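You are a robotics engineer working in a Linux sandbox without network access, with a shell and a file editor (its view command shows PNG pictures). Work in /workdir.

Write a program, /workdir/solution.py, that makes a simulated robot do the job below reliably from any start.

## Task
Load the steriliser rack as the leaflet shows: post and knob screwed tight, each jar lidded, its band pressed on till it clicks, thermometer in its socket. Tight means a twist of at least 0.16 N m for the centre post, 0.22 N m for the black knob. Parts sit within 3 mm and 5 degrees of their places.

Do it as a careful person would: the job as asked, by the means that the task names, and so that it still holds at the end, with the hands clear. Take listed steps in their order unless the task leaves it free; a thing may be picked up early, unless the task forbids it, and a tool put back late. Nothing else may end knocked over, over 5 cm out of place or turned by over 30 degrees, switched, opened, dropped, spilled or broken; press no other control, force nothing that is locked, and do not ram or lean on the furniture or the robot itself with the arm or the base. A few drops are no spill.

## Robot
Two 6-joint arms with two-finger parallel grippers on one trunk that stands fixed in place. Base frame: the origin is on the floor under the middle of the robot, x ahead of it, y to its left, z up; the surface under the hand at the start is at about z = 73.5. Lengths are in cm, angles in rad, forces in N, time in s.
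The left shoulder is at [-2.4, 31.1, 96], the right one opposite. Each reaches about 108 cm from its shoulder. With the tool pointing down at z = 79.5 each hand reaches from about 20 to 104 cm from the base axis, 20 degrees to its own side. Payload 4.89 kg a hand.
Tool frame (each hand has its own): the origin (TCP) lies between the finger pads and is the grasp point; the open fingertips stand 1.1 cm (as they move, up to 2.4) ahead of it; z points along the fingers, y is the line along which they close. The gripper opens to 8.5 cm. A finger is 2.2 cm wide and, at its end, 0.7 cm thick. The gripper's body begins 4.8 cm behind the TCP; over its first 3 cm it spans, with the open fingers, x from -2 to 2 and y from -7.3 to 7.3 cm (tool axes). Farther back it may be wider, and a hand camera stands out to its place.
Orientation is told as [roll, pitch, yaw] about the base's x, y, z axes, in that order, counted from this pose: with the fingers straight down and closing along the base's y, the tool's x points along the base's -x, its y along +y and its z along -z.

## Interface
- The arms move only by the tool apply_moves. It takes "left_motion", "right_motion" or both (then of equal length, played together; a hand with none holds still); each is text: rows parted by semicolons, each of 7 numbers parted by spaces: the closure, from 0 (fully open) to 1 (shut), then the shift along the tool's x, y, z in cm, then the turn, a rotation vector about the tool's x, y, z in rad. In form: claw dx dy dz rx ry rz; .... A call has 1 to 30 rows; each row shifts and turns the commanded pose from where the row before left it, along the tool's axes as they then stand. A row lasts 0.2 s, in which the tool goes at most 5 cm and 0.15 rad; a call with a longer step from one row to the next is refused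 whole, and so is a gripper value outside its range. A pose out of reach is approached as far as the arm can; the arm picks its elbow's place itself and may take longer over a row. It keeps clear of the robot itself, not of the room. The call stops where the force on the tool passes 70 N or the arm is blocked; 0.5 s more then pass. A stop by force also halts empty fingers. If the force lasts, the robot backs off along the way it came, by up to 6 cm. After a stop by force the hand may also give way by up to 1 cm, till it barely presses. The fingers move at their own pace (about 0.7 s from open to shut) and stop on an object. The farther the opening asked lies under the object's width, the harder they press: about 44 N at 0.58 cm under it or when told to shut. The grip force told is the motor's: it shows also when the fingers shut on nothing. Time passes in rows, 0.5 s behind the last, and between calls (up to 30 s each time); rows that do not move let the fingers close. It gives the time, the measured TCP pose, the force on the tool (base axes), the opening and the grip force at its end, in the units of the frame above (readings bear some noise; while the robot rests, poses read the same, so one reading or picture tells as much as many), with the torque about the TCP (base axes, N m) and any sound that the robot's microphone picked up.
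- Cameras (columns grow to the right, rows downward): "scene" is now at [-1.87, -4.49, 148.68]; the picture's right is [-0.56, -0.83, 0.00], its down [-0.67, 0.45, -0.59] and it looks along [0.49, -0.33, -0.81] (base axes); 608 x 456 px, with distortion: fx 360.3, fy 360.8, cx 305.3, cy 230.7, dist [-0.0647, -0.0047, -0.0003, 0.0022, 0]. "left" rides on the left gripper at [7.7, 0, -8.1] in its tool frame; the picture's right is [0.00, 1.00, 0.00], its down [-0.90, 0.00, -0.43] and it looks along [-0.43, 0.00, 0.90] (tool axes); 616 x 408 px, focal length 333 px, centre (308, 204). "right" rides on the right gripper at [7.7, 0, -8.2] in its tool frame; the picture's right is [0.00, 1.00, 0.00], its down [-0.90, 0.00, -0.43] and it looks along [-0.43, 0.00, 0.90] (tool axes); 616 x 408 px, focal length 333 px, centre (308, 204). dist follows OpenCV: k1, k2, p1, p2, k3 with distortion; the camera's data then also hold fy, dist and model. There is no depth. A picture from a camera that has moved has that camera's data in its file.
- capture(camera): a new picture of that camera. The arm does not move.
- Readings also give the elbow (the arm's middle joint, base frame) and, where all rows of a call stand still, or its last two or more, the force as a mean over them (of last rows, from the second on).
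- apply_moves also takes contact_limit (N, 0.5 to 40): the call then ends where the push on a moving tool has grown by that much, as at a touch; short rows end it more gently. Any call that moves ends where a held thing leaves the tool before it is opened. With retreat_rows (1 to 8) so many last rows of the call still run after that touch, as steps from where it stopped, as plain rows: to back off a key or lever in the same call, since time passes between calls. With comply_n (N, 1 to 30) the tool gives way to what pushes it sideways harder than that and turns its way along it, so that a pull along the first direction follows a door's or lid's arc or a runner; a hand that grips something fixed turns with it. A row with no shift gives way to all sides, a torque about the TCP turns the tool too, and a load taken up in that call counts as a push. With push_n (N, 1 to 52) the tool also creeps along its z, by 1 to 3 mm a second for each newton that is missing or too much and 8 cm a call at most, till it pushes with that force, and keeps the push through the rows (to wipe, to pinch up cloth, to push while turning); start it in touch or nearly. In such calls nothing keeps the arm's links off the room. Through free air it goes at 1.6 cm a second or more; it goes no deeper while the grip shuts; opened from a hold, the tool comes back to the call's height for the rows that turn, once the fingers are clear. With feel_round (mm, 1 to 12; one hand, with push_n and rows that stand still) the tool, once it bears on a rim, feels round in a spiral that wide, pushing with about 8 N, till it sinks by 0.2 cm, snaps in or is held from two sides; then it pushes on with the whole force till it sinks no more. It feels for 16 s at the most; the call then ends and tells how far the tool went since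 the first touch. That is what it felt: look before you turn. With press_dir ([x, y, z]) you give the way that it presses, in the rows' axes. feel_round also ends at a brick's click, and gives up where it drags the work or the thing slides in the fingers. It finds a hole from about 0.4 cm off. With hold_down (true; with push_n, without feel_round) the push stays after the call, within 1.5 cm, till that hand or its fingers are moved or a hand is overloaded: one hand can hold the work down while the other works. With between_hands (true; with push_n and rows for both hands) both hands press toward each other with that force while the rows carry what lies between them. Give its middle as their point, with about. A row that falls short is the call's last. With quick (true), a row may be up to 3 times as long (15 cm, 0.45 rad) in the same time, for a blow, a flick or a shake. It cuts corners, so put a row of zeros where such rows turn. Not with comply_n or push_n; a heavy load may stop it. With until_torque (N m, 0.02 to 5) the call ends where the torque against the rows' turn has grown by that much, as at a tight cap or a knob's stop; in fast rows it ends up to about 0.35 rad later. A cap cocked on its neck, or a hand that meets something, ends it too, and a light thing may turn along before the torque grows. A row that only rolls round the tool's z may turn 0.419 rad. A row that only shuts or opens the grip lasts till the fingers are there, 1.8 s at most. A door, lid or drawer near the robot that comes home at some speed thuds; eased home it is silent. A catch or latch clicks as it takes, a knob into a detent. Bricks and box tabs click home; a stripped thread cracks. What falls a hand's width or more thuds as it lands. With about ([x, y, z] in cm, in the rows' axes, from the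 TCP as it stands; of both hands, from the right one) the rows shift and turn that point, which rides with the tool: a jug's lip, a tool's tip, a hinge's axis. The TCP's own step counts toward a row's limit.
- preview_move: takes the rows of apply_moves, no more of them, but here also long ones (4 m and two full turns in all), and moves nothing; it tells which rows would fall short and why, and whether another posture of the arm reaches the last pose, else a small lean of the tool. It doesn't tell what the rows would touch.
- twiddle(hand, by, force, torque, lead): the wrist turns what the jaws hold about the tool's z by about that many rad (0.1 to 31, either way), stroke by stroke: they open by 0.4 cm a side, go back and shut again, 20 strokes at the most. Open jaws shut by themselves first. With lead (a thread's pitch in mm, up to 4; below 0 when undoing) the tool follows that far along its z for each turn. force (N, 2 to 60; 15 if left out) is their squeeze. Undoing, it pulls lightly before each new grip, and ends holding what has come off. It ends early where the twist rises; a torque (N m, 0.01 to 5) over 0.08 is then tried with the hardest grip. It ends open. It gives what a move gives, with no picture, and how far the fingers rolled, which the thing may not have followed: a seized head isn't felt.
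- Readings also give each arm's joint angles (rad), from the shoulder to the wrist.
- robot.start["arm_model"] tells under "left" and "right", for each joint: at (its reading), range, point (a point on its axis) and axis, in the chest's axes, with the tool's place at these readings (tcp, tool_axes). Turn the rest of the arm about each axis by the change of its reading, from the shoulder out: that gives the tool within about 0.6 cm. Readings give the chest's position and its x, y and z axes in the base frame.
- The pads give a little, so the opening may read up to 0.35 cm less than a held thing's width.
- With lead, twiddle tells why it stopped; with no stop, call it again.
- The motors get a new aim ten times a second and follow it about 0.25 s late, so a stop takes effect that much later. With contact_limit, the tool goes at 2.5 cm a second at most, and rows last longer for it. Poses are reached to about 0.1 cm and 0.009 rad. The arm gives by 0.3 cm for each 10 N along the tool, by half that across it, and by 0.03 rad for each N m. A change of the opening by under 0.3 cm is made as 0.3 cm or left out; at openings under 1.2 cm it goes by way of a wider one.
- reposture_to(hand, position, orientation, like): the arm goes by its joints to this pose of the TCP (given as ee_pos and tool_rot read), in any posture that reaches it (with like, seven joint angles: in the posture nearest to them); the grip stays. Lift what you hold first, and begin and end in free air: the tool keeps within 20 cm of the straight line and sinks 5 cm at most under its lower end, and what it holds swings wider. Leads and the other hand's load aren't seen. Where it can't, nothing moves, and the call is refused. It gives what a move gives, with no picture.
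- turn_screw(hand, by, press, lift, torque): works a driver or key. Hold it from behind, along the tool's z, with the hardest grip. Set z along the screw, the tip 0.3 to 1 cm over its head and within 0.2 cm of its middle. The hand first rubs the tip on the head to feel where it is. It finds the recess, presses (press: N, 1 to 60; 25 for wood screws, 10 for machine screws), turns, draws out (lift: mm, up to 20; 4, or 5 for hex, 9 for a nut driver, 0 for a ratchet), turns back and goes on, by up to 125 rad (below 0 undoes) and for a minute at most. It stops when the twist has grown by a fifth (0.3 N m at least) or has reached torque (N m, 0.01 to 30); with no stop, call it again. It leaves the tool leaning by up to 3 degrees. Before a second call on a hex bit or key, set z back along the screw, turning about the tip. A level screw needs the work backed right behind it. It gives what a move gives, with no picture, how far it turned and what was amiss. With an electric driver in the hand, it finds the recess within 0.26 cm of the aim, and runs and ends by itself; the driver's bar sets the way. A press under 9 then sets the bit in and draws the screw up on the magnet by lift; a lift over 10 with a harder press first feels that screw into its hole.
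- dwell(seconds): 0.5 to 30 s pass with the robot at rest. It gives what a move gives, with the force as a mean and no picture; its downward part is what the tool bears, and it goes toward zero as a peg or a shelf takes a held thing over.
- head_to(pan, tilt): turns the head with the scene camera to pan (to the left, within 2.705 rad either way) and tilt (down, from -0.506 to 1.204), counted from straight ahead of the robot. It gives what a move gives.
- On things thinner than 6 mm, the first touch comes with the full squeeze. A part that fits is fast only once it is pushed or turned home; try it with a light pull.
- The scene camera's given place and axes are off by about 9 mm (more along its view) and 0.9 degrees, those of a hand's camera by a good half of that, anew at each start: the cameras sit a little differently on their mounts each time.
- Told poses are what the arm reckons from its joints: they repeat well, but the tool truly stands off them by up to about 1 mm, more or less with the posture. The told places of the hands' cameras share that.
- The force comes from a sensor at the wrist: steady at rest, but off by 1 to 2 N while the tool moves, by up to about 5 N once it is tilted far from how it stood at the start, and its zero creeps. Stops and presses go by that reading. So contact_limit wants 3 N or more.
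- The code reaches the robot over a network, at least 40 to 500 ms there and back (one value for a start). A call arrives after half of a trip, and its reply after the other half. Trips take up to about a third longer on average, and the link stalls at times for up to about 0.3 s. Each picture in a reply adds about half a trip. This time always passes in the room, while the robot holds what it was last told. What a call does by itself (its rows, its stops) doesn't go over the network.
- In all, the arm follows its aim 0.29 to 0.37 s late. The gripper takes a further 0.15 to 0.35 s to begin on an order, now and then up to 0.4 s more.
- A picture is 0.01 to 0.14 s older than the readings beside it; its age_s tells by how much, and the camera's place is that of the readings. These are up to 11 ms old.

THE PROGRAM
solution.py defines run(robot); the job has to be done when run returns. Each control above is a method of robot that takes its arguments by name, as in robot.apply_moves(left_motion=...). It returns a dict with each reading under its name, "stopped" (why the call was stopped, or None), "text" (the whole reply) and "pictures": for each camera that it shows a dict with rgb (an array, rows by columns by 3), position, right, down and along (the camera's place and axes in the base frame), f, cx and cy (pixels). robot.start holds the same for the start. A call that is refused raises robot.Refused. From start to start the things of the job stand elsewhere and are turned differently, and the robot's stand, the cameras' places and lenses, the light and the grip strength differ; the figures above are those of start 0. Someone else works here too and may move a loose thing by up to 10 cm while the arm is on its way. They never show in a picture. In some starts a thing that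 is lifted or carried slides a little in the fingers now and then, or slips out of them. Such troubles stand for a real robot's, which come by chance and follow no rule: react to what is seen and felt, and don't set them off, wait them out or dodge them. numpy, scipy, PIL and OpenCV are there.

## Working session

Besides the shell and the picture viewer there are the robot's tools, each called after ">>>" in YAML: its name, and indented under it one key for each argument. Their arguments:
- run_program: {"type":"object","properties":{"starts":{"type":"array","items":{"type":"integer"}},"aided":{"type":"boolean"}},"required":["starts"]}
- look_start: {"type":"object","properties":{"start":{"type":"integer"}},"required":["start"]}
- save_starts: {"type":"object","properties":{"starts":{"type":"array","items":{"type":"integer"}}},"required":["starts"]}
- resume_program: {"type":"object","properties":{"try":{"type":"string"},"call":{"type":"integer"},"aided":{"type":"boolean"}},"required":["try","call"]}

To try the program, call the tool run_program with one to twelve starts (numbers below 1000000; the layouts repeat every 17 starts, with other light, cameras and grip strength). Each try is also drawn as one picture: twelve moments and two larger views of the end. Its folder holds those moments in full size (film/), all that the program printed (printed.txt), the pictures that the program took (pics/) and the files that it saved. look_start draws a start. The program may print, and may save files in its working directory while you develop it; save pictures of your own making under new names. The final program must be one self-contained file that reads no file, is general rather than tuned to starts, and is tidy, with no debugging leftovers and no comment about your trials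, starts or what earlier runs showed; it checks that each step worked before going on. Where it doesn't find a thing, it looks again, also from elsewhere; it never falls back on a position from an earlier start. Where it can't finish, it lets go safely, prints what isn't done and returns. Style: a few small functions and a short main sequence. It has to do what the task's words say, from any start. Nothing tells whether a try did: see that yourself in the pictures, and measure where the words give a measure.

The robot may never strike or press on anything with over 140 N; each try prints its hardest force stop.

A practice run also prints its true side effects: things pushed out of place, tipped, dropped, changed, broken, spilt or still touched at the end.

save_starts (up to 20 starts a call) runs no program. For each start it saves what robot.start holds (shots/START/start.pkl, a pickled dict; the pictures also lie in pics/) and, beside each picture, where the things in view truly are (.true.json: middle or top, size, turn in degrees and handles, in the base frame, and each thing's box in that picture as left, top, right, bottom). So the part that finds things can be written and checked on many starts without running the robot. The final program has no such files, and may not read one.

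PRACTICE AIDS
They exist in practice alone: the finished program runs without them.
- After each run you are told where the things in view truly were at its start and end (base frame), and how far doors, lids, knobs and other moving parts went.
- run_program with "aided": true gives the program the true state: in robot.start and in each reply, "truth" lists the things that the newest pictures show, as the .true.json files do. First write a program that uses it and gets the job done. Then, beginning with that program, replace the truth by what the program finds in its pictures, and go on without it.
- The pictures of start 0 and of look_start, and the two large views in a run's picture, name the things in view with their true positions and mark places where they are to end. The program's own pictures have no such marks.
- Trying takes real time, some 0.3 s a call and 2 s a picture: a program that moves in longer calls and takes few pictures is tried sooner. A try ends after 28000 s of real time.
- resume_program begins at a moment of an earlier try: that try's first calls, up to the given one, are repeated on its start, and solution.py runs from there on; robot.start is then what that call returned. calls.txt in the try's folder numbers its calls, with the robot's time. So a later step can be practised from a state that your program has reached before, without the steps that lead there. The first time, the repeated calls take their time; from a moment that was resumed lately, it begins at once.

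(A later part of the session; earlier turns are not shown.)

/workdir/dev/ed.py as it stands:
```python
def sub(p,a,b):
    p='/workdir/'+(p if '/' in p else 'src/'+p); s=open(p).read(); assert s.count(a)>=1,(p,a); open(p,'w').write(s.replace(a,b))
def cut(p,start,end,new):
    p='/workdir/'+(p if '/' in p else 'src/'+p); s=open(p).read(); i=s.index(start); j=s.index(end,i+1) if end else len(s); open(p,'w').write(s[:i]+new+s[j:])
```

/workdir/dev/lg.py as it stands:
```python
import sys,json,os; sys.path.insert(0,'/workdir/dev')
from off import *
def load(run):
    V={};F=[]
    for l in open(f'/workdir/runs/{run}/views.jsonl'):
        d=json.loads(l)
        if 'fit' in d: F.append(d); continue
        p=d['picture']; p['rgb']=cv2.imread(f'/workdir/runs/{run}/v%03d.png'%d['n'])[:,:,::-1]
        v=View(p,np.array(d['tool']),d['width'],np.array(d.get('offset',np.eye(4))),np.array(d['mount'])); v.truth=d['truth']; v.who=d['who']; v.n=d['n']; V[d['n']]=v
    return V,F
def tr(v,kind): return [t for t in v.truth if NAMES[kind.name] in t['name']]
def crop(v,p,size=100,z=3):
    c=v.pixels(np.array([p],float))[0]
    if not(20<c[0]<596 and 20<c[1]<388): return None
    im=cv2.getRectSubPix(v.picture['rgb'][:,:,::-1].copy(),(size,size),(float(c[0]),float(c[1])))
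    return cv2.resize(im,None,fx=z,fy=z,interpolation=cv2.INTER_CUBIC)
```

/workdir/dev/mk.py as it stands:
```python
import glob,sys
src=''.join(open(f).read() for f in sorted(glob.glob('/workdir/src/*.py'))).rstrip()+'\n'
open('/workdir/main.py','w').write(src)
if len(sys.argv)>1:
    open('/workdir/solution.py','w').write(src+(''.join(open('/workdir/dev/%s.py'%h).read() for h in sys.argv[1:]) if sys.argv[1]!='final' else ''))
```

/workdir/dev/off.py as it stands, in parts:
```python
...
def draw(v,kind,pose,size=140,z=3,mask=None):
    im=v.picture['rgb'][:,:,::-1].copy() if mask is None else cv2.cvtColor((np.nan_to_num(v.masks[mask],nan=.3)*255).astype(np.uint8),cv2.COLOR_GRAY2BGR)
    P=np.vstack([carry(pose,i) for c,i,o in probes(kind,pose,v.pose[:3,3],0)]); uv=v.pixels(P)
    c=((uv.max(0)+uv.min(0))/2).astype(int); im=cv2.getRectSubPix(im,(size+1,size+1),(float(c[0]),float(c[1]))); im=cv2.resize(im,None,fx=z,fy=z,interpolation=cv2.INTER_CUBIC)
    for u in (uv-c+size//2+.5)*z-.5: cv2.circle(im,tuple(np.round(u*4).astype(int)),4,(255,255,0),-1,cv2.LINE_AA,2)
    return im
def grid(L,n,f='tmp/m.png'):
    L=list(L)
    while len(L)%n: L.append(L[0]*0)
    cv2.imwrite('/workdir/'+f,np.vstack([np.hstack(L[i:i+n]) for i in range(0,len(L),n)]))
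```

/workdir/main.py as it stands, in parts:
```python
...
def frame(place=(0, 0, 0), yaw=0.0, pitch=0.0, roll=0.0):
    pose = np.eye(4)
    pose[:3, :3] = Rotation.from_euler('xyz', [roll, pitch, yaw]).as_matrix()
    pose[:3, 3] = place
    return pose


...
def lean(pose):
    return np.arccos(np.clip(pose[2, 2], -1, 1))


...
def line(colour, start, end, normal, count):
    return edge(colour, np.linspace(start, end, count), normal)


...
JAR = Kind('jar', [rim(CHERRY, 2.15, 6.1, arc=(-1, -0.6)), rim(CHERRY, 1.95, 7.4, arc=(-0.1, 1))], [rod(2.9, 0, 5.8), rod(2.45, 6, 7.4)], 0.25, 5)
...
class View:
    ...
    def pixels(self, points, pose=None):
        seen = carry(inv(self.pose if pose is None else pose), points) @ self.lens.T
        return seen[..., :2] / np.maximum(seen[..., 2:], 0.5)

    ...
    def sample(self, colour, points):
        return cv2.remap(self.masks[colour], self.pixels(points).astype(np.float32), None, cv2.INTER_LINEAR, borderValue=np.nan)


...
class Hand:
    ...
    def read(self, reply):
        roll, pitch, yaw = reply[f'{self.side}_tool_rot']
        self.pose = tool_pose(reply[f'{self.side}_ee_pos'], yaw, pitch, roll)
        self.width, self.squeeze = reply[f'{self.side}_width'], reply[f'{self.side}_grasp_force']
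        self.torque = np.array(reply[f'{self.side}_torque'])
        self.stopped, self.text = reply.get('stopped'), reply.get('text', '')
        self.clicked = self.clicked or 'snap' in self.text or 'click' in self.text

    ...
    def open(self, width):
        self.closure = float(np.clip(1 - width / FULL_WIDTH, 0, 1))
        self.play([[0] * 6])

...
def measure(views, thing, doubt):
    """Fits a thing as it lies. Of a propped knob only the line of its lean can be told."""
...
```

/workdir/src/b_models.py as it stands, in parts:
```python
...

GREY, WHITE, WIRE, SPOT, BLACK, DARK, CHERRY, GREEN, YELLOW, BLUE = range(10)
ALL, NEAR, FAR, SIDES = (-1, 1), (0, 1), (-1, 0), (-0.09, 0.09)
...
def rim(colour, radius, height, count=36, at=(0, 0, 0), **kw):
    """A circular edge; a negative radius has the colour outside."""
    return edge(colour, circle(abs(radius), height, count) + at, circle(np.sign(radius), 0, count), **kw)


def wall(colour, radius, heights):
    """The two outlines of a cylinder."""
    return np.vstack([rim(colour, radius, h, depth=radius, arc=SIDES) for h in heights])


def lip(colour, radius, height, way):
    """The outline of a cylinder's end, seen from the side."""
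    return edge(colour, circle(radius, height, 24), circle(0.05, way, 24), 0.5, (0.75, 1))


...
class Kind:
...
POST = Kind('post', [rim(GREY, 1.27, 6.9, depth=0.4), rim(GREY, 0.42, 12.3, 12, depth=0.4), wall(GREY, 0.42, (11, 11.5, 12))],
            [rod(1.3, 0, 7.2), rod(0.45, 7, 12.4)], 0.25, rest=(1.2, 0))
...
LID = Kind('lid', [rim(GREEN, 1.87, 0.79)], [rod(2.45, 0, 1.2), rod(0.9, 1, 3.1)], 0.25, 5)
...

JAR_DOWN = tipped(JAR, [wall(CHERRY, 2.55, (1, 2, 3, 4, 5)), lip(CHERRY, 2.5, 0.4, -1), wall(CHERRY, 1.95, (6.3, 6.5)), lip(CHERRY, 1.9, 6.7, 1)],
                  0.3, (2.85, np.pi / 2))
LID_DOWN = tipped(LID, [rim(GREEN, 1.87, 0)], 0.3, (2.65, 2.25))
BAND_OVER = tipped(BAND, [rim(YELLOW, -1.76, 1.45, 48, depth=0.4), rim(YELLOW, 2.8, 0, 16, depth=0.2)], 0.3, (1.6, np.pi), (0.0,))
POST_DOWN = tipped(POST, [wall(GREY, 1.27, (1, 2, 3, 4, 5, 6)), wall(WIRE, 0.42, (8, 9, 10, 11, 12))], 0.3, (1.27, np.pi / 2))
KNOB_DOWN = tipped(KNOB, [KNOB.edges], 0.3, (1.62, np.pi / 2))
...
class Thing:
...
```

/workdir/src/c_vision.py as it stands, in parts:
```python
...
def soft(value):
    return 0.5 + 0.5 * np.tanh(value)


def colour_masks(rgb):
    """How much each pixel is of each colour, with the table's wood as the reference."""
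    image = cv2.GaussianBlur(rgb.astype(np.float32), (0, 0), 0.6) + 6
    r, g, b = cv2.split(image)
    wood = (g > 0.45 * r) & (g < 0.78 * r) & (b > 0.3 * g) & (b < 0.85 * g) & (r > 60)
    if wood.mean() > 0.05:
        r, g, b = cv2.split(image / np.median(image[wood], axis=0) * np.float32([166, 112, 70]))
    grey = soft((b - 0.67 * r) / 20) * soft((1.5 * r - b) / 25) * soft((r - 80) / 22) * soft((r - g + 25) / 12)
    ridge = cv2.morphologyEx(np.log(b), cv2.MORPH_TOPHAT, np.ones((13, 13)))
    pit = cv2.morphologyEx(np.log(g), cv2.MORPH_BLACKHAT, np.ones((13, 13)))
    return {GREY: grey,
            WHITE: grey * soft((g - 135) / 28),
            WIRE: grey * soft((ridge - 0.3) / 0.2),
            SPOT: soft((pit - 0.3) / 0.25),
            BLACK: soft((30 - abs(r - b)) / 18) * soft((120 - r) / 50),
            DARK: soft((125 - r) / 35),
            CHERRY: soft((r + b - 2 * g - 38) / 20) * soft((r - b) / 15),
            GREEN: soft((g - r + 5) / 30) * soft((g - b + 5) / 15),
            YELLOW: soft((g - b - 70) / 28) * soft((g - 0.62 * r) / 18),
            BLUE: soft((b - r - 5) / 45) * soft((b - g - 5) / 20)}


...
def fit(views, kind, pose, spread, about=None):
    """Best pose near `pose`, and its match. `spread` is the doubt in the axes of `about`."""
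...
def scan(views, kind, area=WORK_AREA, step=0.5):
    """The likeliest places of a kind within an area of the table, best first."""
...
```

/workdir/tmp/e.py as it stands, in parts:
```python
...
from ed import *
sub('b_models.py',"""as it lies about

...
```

```bash
cd /workdir && python - <<'E'
import sys; sys.path.insert(0,'dev')
from ed import *
sub('b_models.py','GREEN, YELLOW, BLUE = range(10)','GREEN, ORANGE, YELLOW, BLUE = range(11)')
sub('c_vision.py',"            YELLOW: soft(","            ORANGE: soft((r - g - 95) / 25) * soft((g - b - 25) / 15),\n            YELLOW: soft(")
E
python dev/mk.py
cat > dev/cases.py <<'E'
import sys; sys.path.insert(0,'/workdir/dev')
from lg import *
_R={}
def views(run,a,b):
    if run not in _R: _R[run]=load(run)[0]
    return [v for n,v in _R[run].items() if a<=n<=b]
# run, name, yaw of axis, groups
CASES=[('019_start18','jar',np.pi,[(64,70)]),
('019_start25','jar',np.pi,[(66,73),(214,231),(234,254)]),
('018_start23','jar',-1.95,[(97,114),(211,231),(236,254),(259,276)]),
('017_start3','jar',-0.45,[(145,165),(242,260),(265,282)]),
('019_start25','lid',np.pi,[(99,106),(198,204),(214,231),(234,254)]),
('019_start25','band',0,[(156,162),(214,231),(234,254)]),
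('019_start41','band',0,[(291,308),(311,331)]),
('018_start18','band',0,[(404,421),(472,492),(529,547),(557,574)]),
('019_start31','post',-2.35,[(190,196),(241,258),(261,281)])]
DOWN={'jar':JAR_DOWN,'lid':LID_DOWN,'band':BAND_OVER,'post':POST_DOWN}
def true(run,name,yaw,g):
    k=DOWN[name]
    if run=='018_start18': c=np.array([54.2,6.1,74.3])
    else: c=np.array([t['centre'] for v in views(run,g[0][0],g[-1][1]) for t in tr(v,k) if t['tilt']>80 and t['centre'][2]>73][0])
    return frame(c,yaw,k.rest[1])@frame((0,0,-k.body[:,2].max()/2))
E
python - <<'E'
import sys; sys.path.insert(0,'dev')
from cases import *
L=[]
for run,name,yaw,g in CASES:
    if name=='band' and run!='018_start18': continue
    k=DOWN[name]; p=true(run,name,yaw,g)
    vs=[v for a,b in g for v in views(run,a,b) if crop(v,p[:3,3]) is not None][:4]
    print(run,name,np.round(p[:3,3],2))
    row=[]
    for v in vs:
        row+=[draw(v,k,p,84 if name!='post' else 168,2 if name!='post' else 1)[:168,:168],draw(v,k,p,84 if name!='post' else 168,2 if name!='post' else 1,{'jar':CHERRY,'lid':ORANGE,'band':YELLOW,'post':GREY}[name])[:168,:168]]
    L+=row+[row[0]*0]*(8-len(row))
grid(L,8)
E
```

```text
019_start18 jar [46.  -2.1 76.4]
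019_start25 jar [36.1 18.7 76.4]
018_start23 jar [ 75.37 -16.66  76.4 ]
017_start3 jar [ 27.17 -42.39  76.4 ]
019_start25 lid [ 47.11 -96.3   76.07]
018_start18 band [54.2  6.1 75.1]
019_start31 post [ 42.96 -21.19  74.8 ]
```

View /workdir/tmp/m.png

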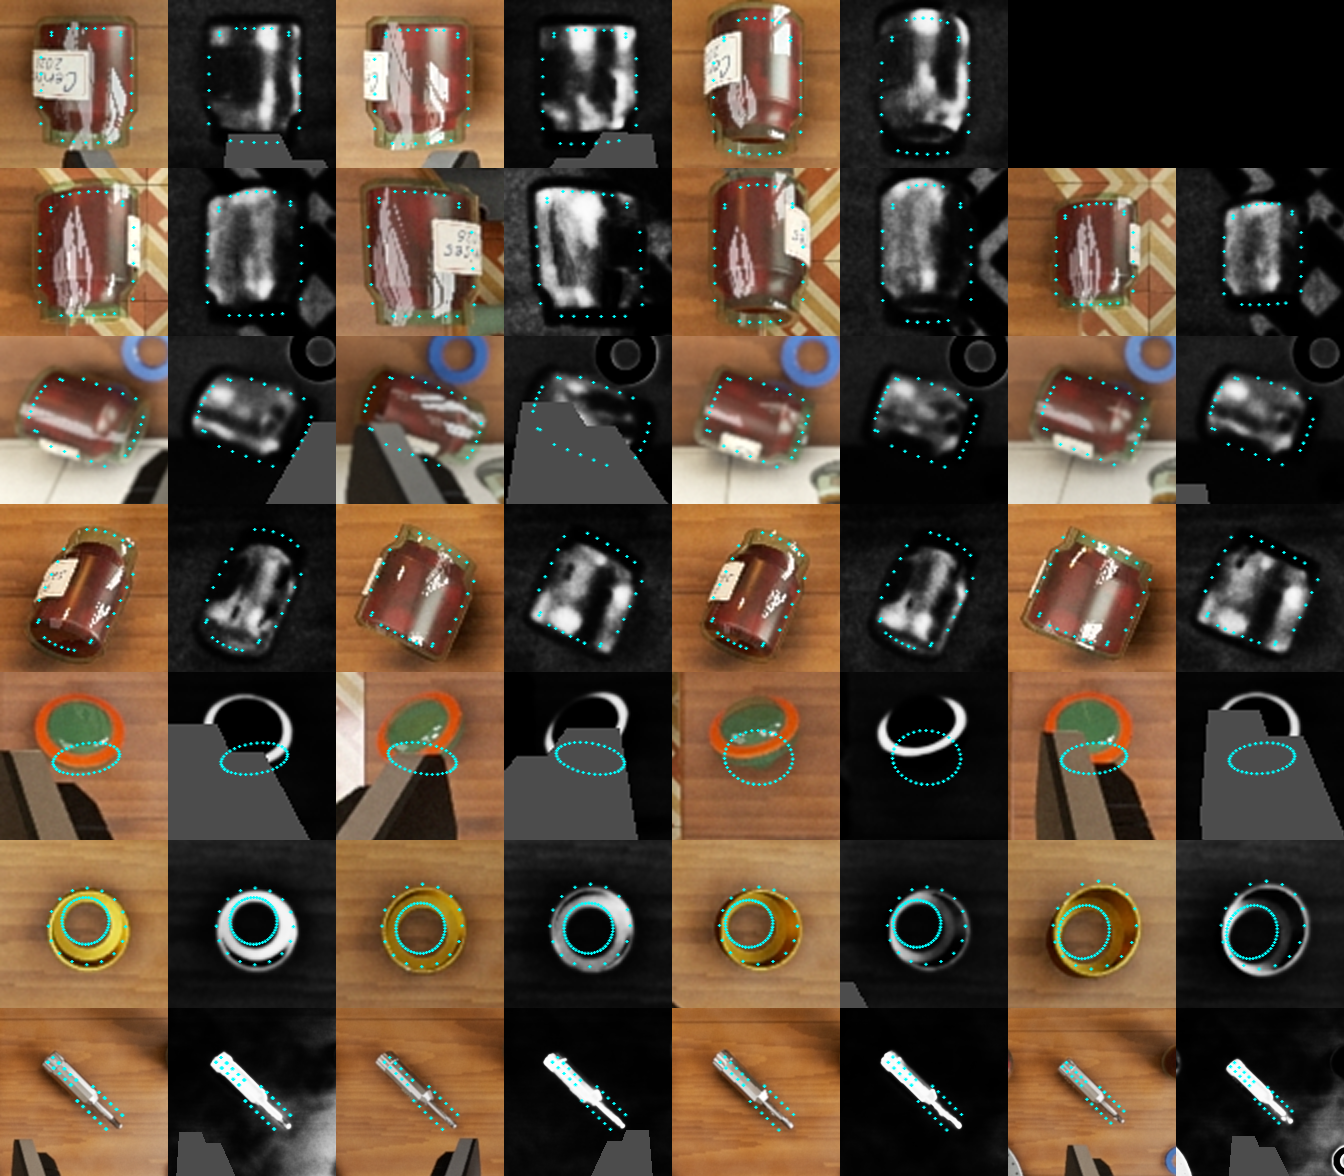

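```bash
cd /workdir && python - <<'E'
import sys; sys.path.insert(0,'dev')
from ed import *
sub('b_models.py','GREEN, ORANGE, YELLOW, BLUE = range(11)','GREEN, ORANGE, YELLOW, BLUE, NO_WOOD = range(12)')
sub('c_vision.py',"soft((b - g - 5) / 20)}","soft((b - g - 5) / 20),\n            NO_WOOD: soft((np.hypot(np.log(g / r) + 0.39, np.log(b / g) + 0.47) - 0.2) / 0.1)}")
sub('b_models.py',"[wall(CHERRY, 2.55, (1, 2, 3, 4, 5)), lip(CHERRY, 2.5, 0.4, -1), wall(CHERRY, 1.95, (6.3, 6.5)), lip(CHERRY, 1.9, 6.7, 1)]","[wall(NO_WOOD, 2.7, (1, 2, 3, 4, 5)), lip(NO_WOOD, 2.6, 0.3, -1), wall(NO_WOOD, 2.3, (6.3, 6.7)), lip(NO_WOOD, 2.2, 7.2, 1)]")
sub('b_models.py',"[rim(GREEN, 1.87, 0)]","[rim(GREEN, 1.7, 0), rim(ORANGE, 2.4, 0.3, depth=0.3)]")
sub('dev/cases.py',"'jar',np.pi","'jar',0")
sub('dev/cases.py',"'lid',np.pi","'lid',0")
sub('dev/cases.py',"-1.95","-1.95+np.pi")
sub('dev/cases.py',"-0.45","-0.45+np.pi")
sub('dev/cases.py',"-2.35","-2.35+np.pi")
E
python dev/mk.py
cat > dev/t_over.py <<'E'
import sys; sys.path.insert(0,'dev')
from cases import *
L=[]
for run,name,yaw,g in CASES:
    if name not in sys.argv[1:]: continue
    k=DOWN[name]; p=true(run,name,yaw,g)
    vs=[v for a,b in g for v in views(run,a,b) if crop(v,p[:3,3]) is not None][:4]
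    row=[]
    for v in vs:
        row+=[draw(v,k,p,84 if name!='post' else 168,2 if name!='post' else 1)[:168,:168],draw(v,k,p,84 if name!='post' else 168,2 if name!='post' else 1,{'jar':NO_WOOD,'lid':ORANGE,'band':YELLOW,'post':GREY}[name])[:168,:168]]
    L+=row+[row[0]*0]*(8-len(row))
grid(L,8)
E
python dev/t_over.py jar lid post
```

```text
(no output)
```

View /workdir/tmp/m.png

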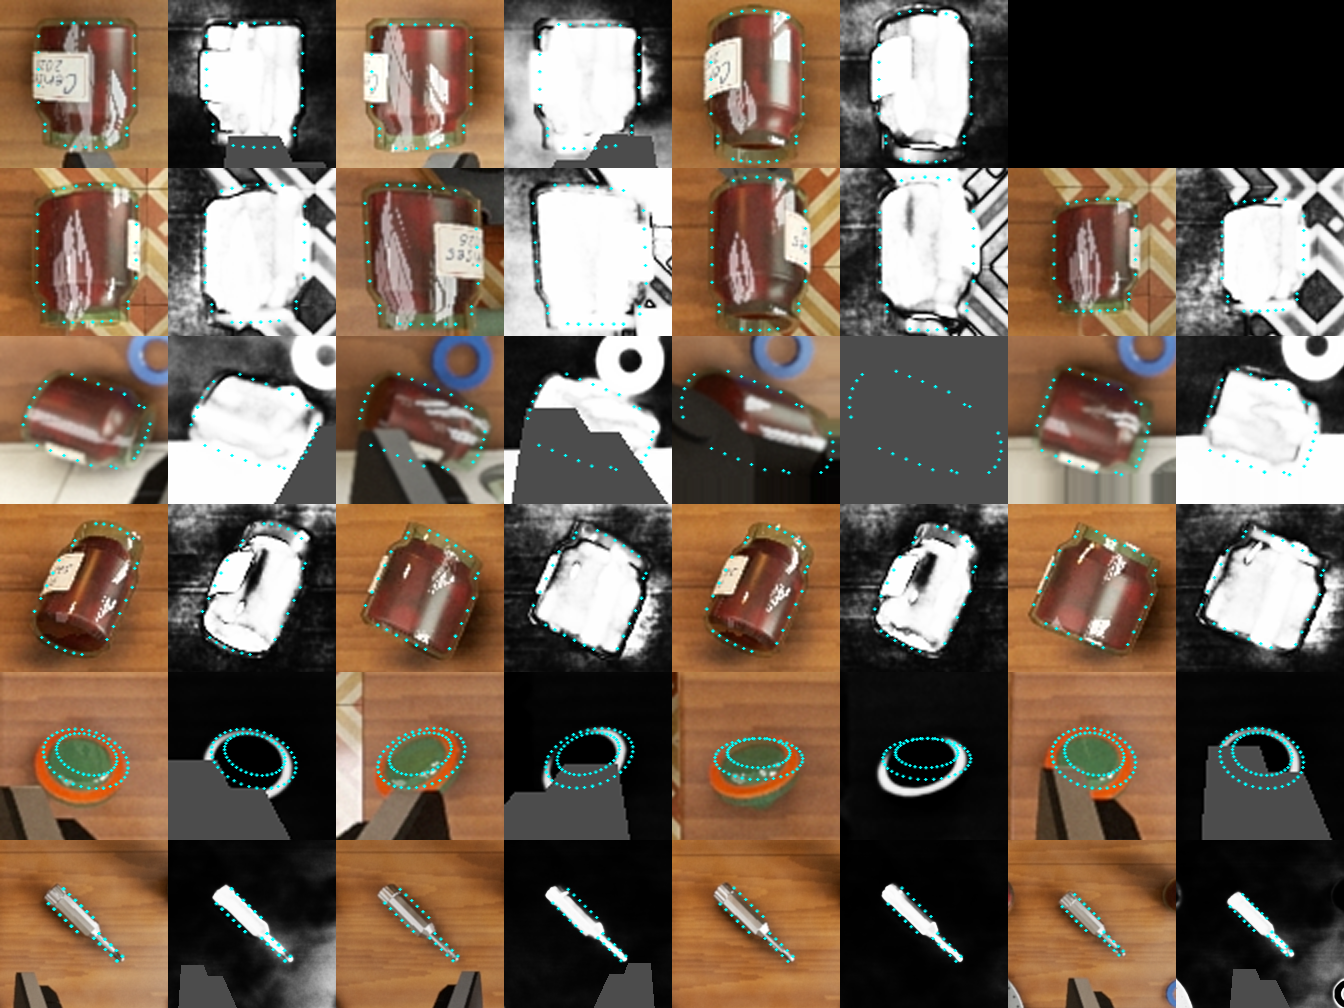

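```bash
cd /workdir && python - <<'E'
import sys; sys.path.insert(0,'dev')
from ed import *
sub('c_vision.py',"+ 0.47) - 0.2) / 0.1)}","+ 0.47) - 0.36) / 0.12)}")
sub('b_models.py',"[wall(NO_WOOD, 2.7, (1, 2, 3, 4, 5)), lip(NO_WOOD, 2.6, 0.3, -1), wall(NO_WOOD, 2.3, (6.3, 6.7)), lip(NO_WOOD, 2.2, 7.2, 1)]","[wall(NO_WOOD, 2.6, (0.8, 2, 3, 4, 5)), lip(NO_WOOD, 2.55, 0.4, -1), wall(NO_WOOD, 2.15, (6, 6.3)), lip(NO_WOOD, 2.05, 6.5, 1)]")
sub('b_models.py',"wall(GREY, 1.27, (1, 2, 3, 4, 5, 6)), wall(WIRE, 0.42, (8, 9, 10, 11, 12))]","wall(GREY, 0.9, (0.5, 2, 3.5, 5, 6.5)), lip(GREY, 1, 0, -1), wall(WIRE, 0.35, (8.5, 10, 11, 12)), lip(WIRE, 0.3, 12.4, 1)]")
E
python dev/mk.py
python - <<'E'
import sys; sys.path.insert(0,'dev')
from cases import *
run,name,yaw,g=CASES[4]
p=true(run,name,yaw,g); vs=[v for a,b in g for v in views(run,a,b) if crop(v,p[:3,3]) is not None]+views(run,109,118)
best=[]
for r1,r2,h in [(1.7,2.4,0.3),(1.6,2.4,0.3),(1.8,2.4,0.3),(1.7,2.3,0.3),(1.7,2.4,0),(1.7,2.4,0.6),(1.8,2.45,0.6)]:
    k=Kind('lid',[rim(GREEN,r1,0),rim(ORANGE,r2,h,depth=0.3)],[LID.body],0.3)
    q,s=fit(vs,k,p,(0.6,0.6,0.6,0.2,0.2,0)); q,s=fit(vs,k,q,(0.2,0.2,0.2,0.1,0.1,0))
    print(r1,r2,h,round(s,3),np.round(q[:3,3],2),np.degrees(lean(q)).round(1),np.arctan2(q[1,2],q[0,2]).round(2),'centre',np.round((q@frame((0,0,1.55)))[:3,3],2))
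for run,name,yaw,g in CASES:
    k=DOWN[name]; p=true(run,name,yaw,g)
    for a,b in g:
        vs=views(run,a,b); c=(p@frame((0,0,k.body[:,2].max()/2)))[:3,3]
        t0=time.time()
        out=[]
        for kk in (k,k.upright):
            if kk is POST: continue
            area=(c[0]-10,c[0]+10,c[1]-10,c[1]+10)
            res=[measure(vs,Thing(kk,q),0.6)+(s0,) for q,s0 in scan(vs,kk,area)[:3]]
            res=[(t,s,s0,(t.pose@frame((0,0,k.body[:,2].max()/2)))[:3,3]-c) for t,s,s0 in res]
            res=[r for r in res if norm(r[3][:2])<5]
            out.append(' '.join('(%.2f/%.2f d%.1f,%.1f a%.0f)'%(s0,s,*d[:2],np.degrees(np.arccos(np.clip(t.pose[:3,2]@p[:3,2],-1,1)))) for t,s,s0,d in res))
        print(run,name,a,' | up '.join(out))
E
```

```text
1.7 2.4 0.3 0.608 [ 45.15 -96.63  76.18] 141.4 0.26 centre [ 46.09 -96.38  74.97]
1.6 2.4 0.3 0.587 [ 45.14 -96.62  76.18] 141.9 0.25 centre [ 46.07 -96.38  74.96]
1.8 2.4 0.3 0.573 [ 45.14 -96.63  76.17] 139.8 0.27 centre [ 46.1  -96.36  74.99]
1.7 2.3 0.3 0.546 [ 45.14 -96.61  76.31] 144.5 0.23 centre [ 46.01 -96.41  75.05]
1.7 2.4 0 0.618 [ 45.27 -96.59  76.04] 140.5 0.27 centre [ 46.22 -96.33  74.84]
1.7 2.4 0.6 0.495 [ 45.1  -96.62  76.32] 146.4 0.22 centre [ 45.94 -96.43  75.03]
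1.8 2.45 0.6 0.469 [ 45.06 -96.66  76.27] 143.0 0.25 centre [ 45.97 -96.43  75.03]
019_start18 jar 64 (0.51/0.35 d0.2,-0.2 a1) (0.49/0.31 d-0.4,-0.4 a178) | up (0.17/0.13 d2.1,0.6 a90) (0.14/0.09 d-1.3,0.6 a90)
019_start25 jar 66 (0.40/0.24 d0.3,0.1 a1) (0.38/0.32 d-0.4,0.1 a168) | up (0.16/0.11 d-1.1,0.8 a90)
019_start25 jar 214 (0.30/0.36 d-0.0,0.2 a16) (0.29/0.34 d-0.2,0.1 a178) | up (0.24/0.23 d-0.8,-2.0 a90)
019_start25 jar 234  | up (0.15/0.12 d0.5,-4.3 a90)
018_start23 jar 97 (0.43/0.28 d-4.6,1.5 a26) | up (0.17/0.11 d-1.6,-0.0 a90)
018_start23 jar 211  | up (0.13/0.07 d-2.0,-0.8 a90)
018_start23 jar 236  | up (0.11/0.06 d-3.3,0.2 a90)
018_start23 jar 259 (0.33/0.29 d-0.3,0.1 a22) | up (0.14/0.12 d0.7,-0.8 a90)
017_start3 jar 145 (0.56/0.36 d-0.3,-0.1 a3) (0.35/0.35 d0.3,-0.5 a179) | up (0.18/0.17 d3.0,0.2 a90)
017_start3 jar 242 (0.47/0.33 d-0.2,-0.0 a7) (0.39/0.37 d0.4,-0.3 a178) | up (0.16/0.12 d2.2,1.0 a90)
017_start3 jar 265 (0.46/0.39 d0.0,-0.1 a10) (0.38/0.31 d0.4,-0.3 a177) | up (0.16/0.11 d2.6,-1.4 a90)
019_start25 lid 99 (0.50/0.37 d0.6,-0.1 a9) | up (0.54/0.35 d-0.1,0.1 a129)
019_start25 lid 198 (0.53/0.46 d0.6,0.1 a14) | up (0.44/0.33 d-0.1,-0.5 a129)
019_start25 lid 214 (0.52/0.40 d0.6,0.1 a13) | up (0.39/0.27 d-0.0,-0.8 a129)
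019_start25 lid 234 (0.51/0.39 d0.6,0.1 a13) | up (0.35/0.25 d-0.3,-0.2 a129)
019_start25 band 156 (0.50/0.45 d0.1,-0.1 a0) (0.10/0.07 d1.5,3.8 a0) | up (0.34/0.23 d0.4,0.5 a180) (0.08/0.06 d4.7,-0.2 a180)
019_start25 band 214 (0.46/0.40 d0.2,-0.1 a0) | up (0.34/0.26 d0.4,0.2 a180) (0.10/0.06 d-3.0,3.3 a180) (0.09/0.07 d-0.3,4.5 a180)
019_start25 band 234 (0.23/0.29 d0.2,-0.1 a0) (0.06/0.06 d0.4,4.1 a0) (0.05/0.04 d-3.6,1.5 a0) | up (0.23/0.29 d0.7,-0.4 a180) (0.06/0.05 d-3.2,-1.9 a180) (0.05/0.05 d0.9,-4.5 a180)
019_start41 band 291 (0.44/0.33 d0.0,0.0 a0) (0.12/0.07 d-4.0,1.5 a0) (0.10/0.07 d4.3,0.5 a0) | up (0.47/0.31 d0.3,-0.1 a180) (0.05/0.06 d1.1,3.9 a180)
019_start41 band 311 (0.42/0.41 d0.1,0.1 a0) | up (0.37/0.30 d0.1,-0.6 a180) (0.13/0.09 d-0.0,-4.6 a180) (0.11/0.08 d4.4,-1.8 a180)
018_start18 band 404 (0.45/0.41 d0.3,0.1 a0) (0.16/0.08 d-0.9,4.7 a0) (0.11/0.06 d4.2,1.8 a0) | up (0.45/0.30 d-0.1,0.0 a180) (0.16/0.10 d-1.3,4.4 a180) (0.15/0.09 d-2.1,4.0 a180)
018_start18 band 472 (0.33/0.37 d0.3,0.2 a0) (0.09/0.08 d0.8,-3.7 a0) (0.09/0.09 d0.7,-3.7 a0) | up (0.33/0.21 d0.7,-0.5 a180) (0.12/0.10 d0.5,-4.4 a180)
018_start18 band 529 (0.34/0.41 d0.3,0.2 a0) | up (0.37/0.33 d0.6,-0.3 a180) (0.08/0.06 d-1.0,4.6 a180)
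018_start18 band 557 (0.47/0.42 d0.4,0.1 a0) (0.14/0.07 d-0.8,4.7 a0) (0.13/0.07 d4.6,1.1 a0) | up (0.43/0.30 d-0.0,0.0 a180) (0.15/0.09 d-2.6,3.6 a180) (0.14/0.09 d-2.6,3.6 a180)
019_start31 post 190 (0.80/0.68 d0.1,-0.1 a2) (0.55/0.35 d-0.0,-0.1 a172)
019_start31 post 241 (0.79/0.63 d0.1,-0.0 a3) (0.47/0.31 d-0.2,0.3 a177) (0.35/0.28 d-4.2,1.0 a40)
019_start31 post 261 (0.67/0.53 d0.2,-0.1 a3) (0.49/0.27 d-0.2,-0.2 a170)
```

```bash
cd /workdir && python - <<'E'
import sys; sys.path.insert(0,'dev')
from cases import *
L=[]
for run,name,yaw,g in CASES[:4]:
    k=DOWN[name]; p=true(run,name,yaw,g)
    vs=[v for a,b in g for v in views(run,a,b) if crop(v,p[:3,3]) is not None]
    if run=='019_start18': vs+=views(run,73,76)
    if run=='019_start25': vs+=views(run,76,79)
    row=[]
    for v in vs:
        ax=p[:3,2]; d=v.pose[:3,3]-(p@frame((0,0,3.7)))[:3,3]; d/=norm(d)
        if abs(d@ax)>0.5: continue
        side=np.cross(ax,d); side/=norm(side)
        H,R=np.meshgrid(np.arange(9,-1.5,-0.06),np.arange(-4.2,4.2,0.06),indexing='ij')
        P=p[:3,3]+H[...,None]*ax+R[...,None]*side
        im=cv2.remap(v.picture['rgb'][:,:,::-1].copy(),v.pixels(P).astype(np.float32),None,cv2.INTER_LINEAR)
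        m=cv2.cvtColor((np.nan_to_num(v.sample(NO_WOOD,P),nan=.3)*255).astype(np.uint8),cv2.COLOR_GRAY2BGR)
        for x in (im,m):
            for h in (0,5,6,7): cv2.line(x,(0,int((9-h)/.06)),(14,int((9-h)/.06)),(255,255,0))
            for r in (-2.6,-2,2,2.6): cv2.line(x,(int((r+4.2)/.06),0),(int((r+4.2)/.06),12),(255,255,0))
        row+=[im,m]
    row=row[-10:]
    L+=row+[row[0]*0]*(10-len(row))
grid(L,10)
E
```

```text
(no output)
```

View /workdir/tmp/m.png

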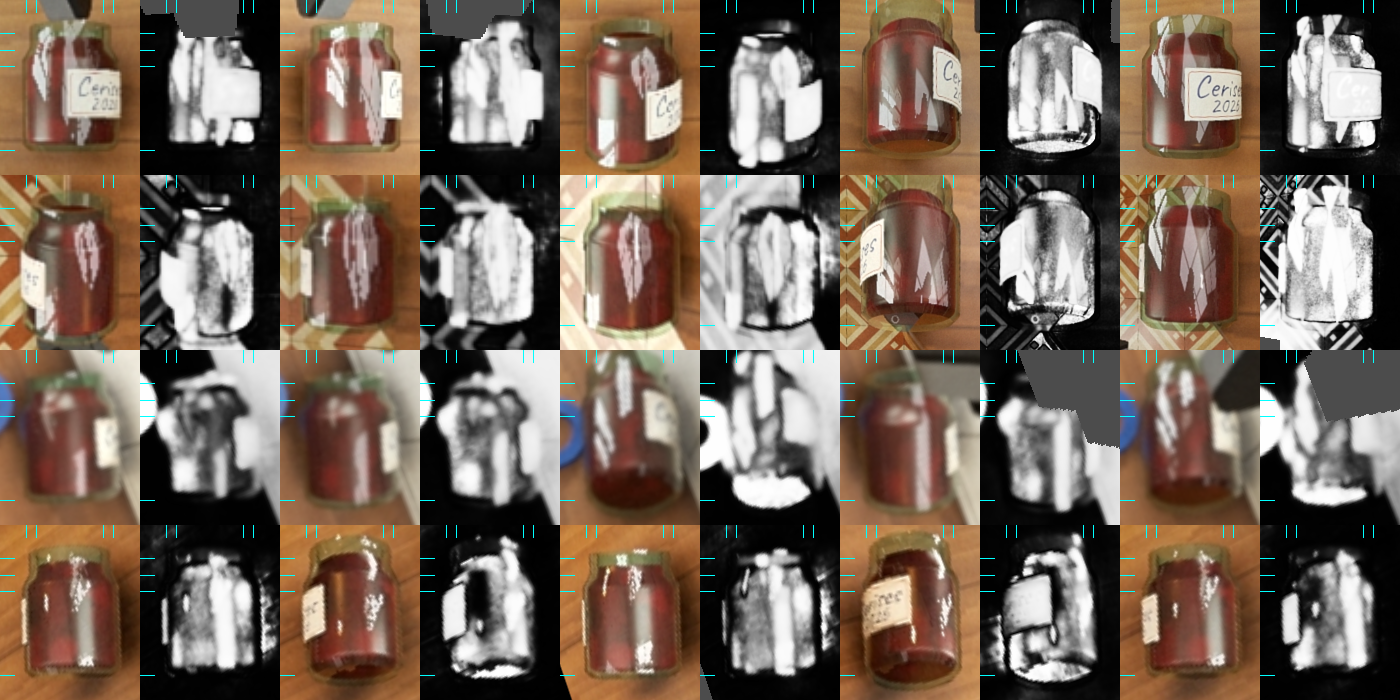

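```bash
cd /workdir && cat > tmp/var.py <<'E'
import sys; sys.path.insert(0,'dev')
from cases import *
_cm=M.colour_masks
def cm(rgb):
    m=_cm(rgb)
    image = cv2.GaussianBlur(rgb.astype(np.float32), (0, 0), 0.6) + 6
    r, g, b = cv2.split(image)
    wood = (g > 0.45 * r) & (g < 0.78 * r) & (b > 0.3 * g) & (b < 0.85 * g) & (r > 60)
    r, g, b = cv2.split(image / np.median(image[wood], axis=0) * np.float32([166, 112, 70]))
    m[20]=soft((0.59-g/r)/0.05)
    m[21]=soft((g/r-0.76)/0.06)
    m[22]=soft((abs(g/r-0.675)-0.09)/0.05)
    m[23]=soft((75-g)/25)
    m[24]=np.maximum(m[23],m[GREY])
    m[25]=soft((g/r-0.76)/0.06)*soft((0.8-b/g)/0.08)
    return m
M.colour_masks=cm
def body(c): return [wall(c,2.55,(0.8,2,3,4,5)),lip(c,2.5,0.4,-1),wall(c,2.1,(6.1,6.5)),lip(c,2.05,6.8,1)]
VAR={'red':body(20),'abs':body(22)[:3]+[lip(22,2.3,7.4,1)],'dark':body(23),'dark+grey':body(24),'red+olive':body(20)+[lip(25,2.1,6.8,-1),lip(25,2.4,7.4,1)],'dark+olive':body(23)+[lip(25,2.1,6.8,-1),lip(25,2.4,7.4,1)],
'dark+light':body(23)+[lip(21,2.1,6.8,-1),lip(21,2.4,7.4,1)]}
G=[]
for run,name,yaw,g in CASES[:4]:
    g=list(g[:3])
    if run=='019_start18': g+=[(64,76)]
    if run=='019_start25': g=[(66,73),(66,79),(156,162),(214,231)]
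    for a,b in g: G.append((run,true(run,name,yaw,g),views(run,a,b),a))
print([ (r[-2:],a) for r,_,_,a in G])
for nm,e in VAR.items():
    k=Kind('jar',e,[JAR.body],0.3)
    out=[]
    for run,p,vs,a in G:
        half=frame((0,0,3.7)); q=p@half@frame(roll=np.pi)@inv(half)
        c=(p@half)[:3,3]
        (p1,s1),(p2,s2)=[fit(vs,k,x,(0.6,0.6,0,0,0,0.1),frame(c)) for x in (p,q)]
        out.append('%.2f/%.2f(%.1f,%.0f)'%(s1,s2,norm((p1@half)[:2,3]-c[:2]),np.degrees(np.arccos(min(1,p1[:3,2]@p[:3,2])))))
    print(nm,*out)
E
python tmp/var.py
```

```text
[('18', 64), ('18', 64), ('25', 66), ('25', 66), ('25', 156), ('25', 214), ('23', 97), ('23', 211), ('23', 236), ('t3', 145), ('t3', 242), ('t3', 265)]
red 0.35/0.21(0.1,0) 0.38/0.25(0.0,2) 0.31/0.31(0.3,2) 0.32/0.31(0.3,1) 0.44/0.38(0.3,1) 0.33/0.29(0.3,0) 0.36/0.41(0.2,1) 0.28/0.29(0.2,3) 0.32/0.36(0.3,3) 0.37/0.33(0.4,5) 0.42/0.30(0.1,2) 0.31/0.29(0.4,6)
abs 0.37/0.35(0.3,2) 0.36/0.33(0.1,2) 0.23/0.27(0.2,11) 0.26/0.26(0.3,0) 0.29/0.23(0.2,5) 0.38/0.35(0.2,4) 0.34/0.41(0.3,3) 0.23/0.25(0.3,4) 0.32/0.29(0.4,6) 0.35/0.44(0.1,6) 0.43/0.42(0.2,7) 0.41/0.35(0.1,5)
dark 0.20/0.14(0.1,1) 0.21/0.19(0.3,1) 0.26/0.22(0.2,1) 0.25/0.22(0.2,2) 0.28/0.28(1.2,6) 0.31/0.32(1.4,2) 0.21/0.20(0.6,3) 0.18/0.21(0.5,6) 0.16/0.17(0.4,6) 0.34/0.28(0.4,2) 0.26/0.22(0.4,2) 0.27/0.24(0.3,4)
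dark+grey 0.27/0.22(0.3,6) 0.21/0.21(0.0,2) 0.25/0.18(0.2,1) 0.23/0.19(0.3,2) 0.20/0.21(1.6,0) 0.26/0.24(1.5,1) 0.19/0.20(1.4,1) 0.11/0.12(0.5,6) 0.12/0.15(1.1,16) 0.26/0.22(0.4,3) 0.26/0.18(0.3,2) 0.33/0.31(0.3,4)
red+olive 0.30/0.22(0.1,0) 0.33/0.23(0.0,2) 0.30/0.24(0.3,0) 0.28/0.24(0.3,1) 0.43/0.30(0.3,2) 0.38/0.22(0.2,4) 0.32/0.31(0.2,1) 0.27/0.25(0.2,5) 0.27/0.30(0.3,3) 0.34/0.19(0.2,2) 0.41/0.25(0.2,0) 0.23/0.21(0.4,6)
dark+olive 0.19/0.16(0.1,1) 0.18/0.17(0.0,2) 0.29/0.15(0.2,1) 0.25/0.16(0.2,2) 0.26/0.21(0.2,1) 0.36/0.25(1.4,3) 0.22/0.17(0.5,3) 0.24/0.16(0.4,5) 0.18/0.14(0.3,8) 0.28/0.17(0.4,3) 0.28/0.17(0.1,2) 0.24/0.17(0.3,4)
dark+light 0.25/0.14(0.1,1) 0.23/0.14(0.0,2) 0.28/0.13(0.2,1) 0.25/0.17(0.2,2) 0.23/0.19(1.4,2) 0.33/0.24(1.4,2) 0.23/0.18(0.6,5) 0.22/0.16(0.5,5) 0.21/0.14(0.3,8) 0.28/0.17(0.1,1) 0.30/0.14(0.1,4) 0.23/0.15(0.3,4)
```

```bash
cd /workdir && python - <<'E'
s=open('tmp/var.py').read()
i=s.index('VAR='); j=s.index('G=[]')
s=s[:i]+'''VAR={'red+light':body(20)+[lip(21,2.1,6.8,-1),lip(21,2.4,7.4,1)],
'red+light1':body(20)+[lip(21,2.1,6.8,-1)],
'red+light2':body(20)+[lip(21,2.4,7.4,1)],
'red+lightw':body(20)+[lip(21,2.1,6.8,-1),lip(21,2.4,7.4,1),wall(21,2.45,(6.3,6.7,7.1))],
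'red+olivew':body(20)+[lip(25,2.1,6.8,-1),lip(25,2.4,7.4,1),wall(25,2.45,(6.3,6.7,7.1))],
'redw+light':body(20)[:3]+[lip(21,2.1,6.8,-1),lip(21,2.4,7.4,1)],
}
'''+s[j:]
open('tmp/var.py','w').write(s)
E
python tmp/var.py
```

```text
[('18', 64), ('18', 64), ('25', 66), ('25', 66), ('25', 156), ('25', 214), ('23', 97), ('23', 211), ('23', 236), ('t3', 145), ('t3', 242), ('t3', 265)]
red+light 0.37/0.22(0.1,1) 0.38/0.22(0.0,2) 0.29/0.20(0.3,0) 0.30/0.21(0.3,0) 0.36/0.28(0.2,2) 0.32/0.21(0.2,4) 0.32/0.31(0.2,2) 0.25/0.24(0.2,5) 0.29/0.30(0.3,3) 0.38/0.18(0.2,2) 0.43/0.24(0.2,1) 0.24/0.20(0.4,6)
red+light1 0.37/0.24(0.1,1) 0.35/0.23(0.0,2) 0.26/0.24(0.3,2) 0.25/0.25(0.3,1) 0.39/0.31(0.3,2) 0.29/0.25(0.4,1) 0.30/0.32(0.2,1) 0.25/0.23(0.2,4) 0.29/0.29(0.3,3) 0.36/0.25(0.3,2) 0.39/0.27(0.1,2) 0.25/0.19(0.4,5)
red+light2 0.35/0.25(0.1,0) 0.41/0.24(0.0,1) 0.35/0.24(0.3,1) 0.36/0.25(0.3,0) 0.40/0.33(0.3,1) 0.35/0.25(0.2,3) 0.36/0.36(0.2,1) 0.28/0.29(0.2,4) 0.32/0.36(0.3,3) 0.39/0.22(0.2,1) 0.47/0.25(0.2,1) 0.29/0.25(0.4,6)
red+lightw 0.35/0.20(0.1,1) 0.35/0.20(0.0,2) 0.28/0.17(0.2,4) 0.27/0.19(0.2,0) 0.33/0.24(0.2,3) 0.33/0.18(0.2,3) 0.34/0.24(0.2,1) 0.27/0.20(0.2,2) 0.30/0.25(0.3,2) 0.35/0.16(0.2,1) 0.41/0.21(0.2,0) 0.24/0.18(0.4,7)
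red+olivew 0.30/0.21(0.1,0) 0.30/0.20(0.0,2) 0.31/0.20(0.3,1) 0.27/0.21(0.2,1) 0.39/0.26(0.2,3) 0.37/0.19(0.2,3) 0.32/0.25(0.2,1) 0.29/0.22(0.2,2) 0.28/0.25(0.3,2) 0.32/0.16(0.2,1) 0.39/0.20(0.2,0) 0.24/0.17(0.1,4)
redw+light 0.41/0.18(0.1,1) 0.43/0.18(0.0,2) 0.34/0.16(0.3,1) 0.35/0.25(0.3,0) 0.40/0.29(0.2,2) 0.38/0.23(0.2,3) 0.37/0.26(0.2,2) 0.31/0.19(0.2,4) 0.33/0.22(0.3,3) 0.44/0.26(0.2,2) 0.50/0.18(0.2,1) 0.28/0.23(0.2,0)
```

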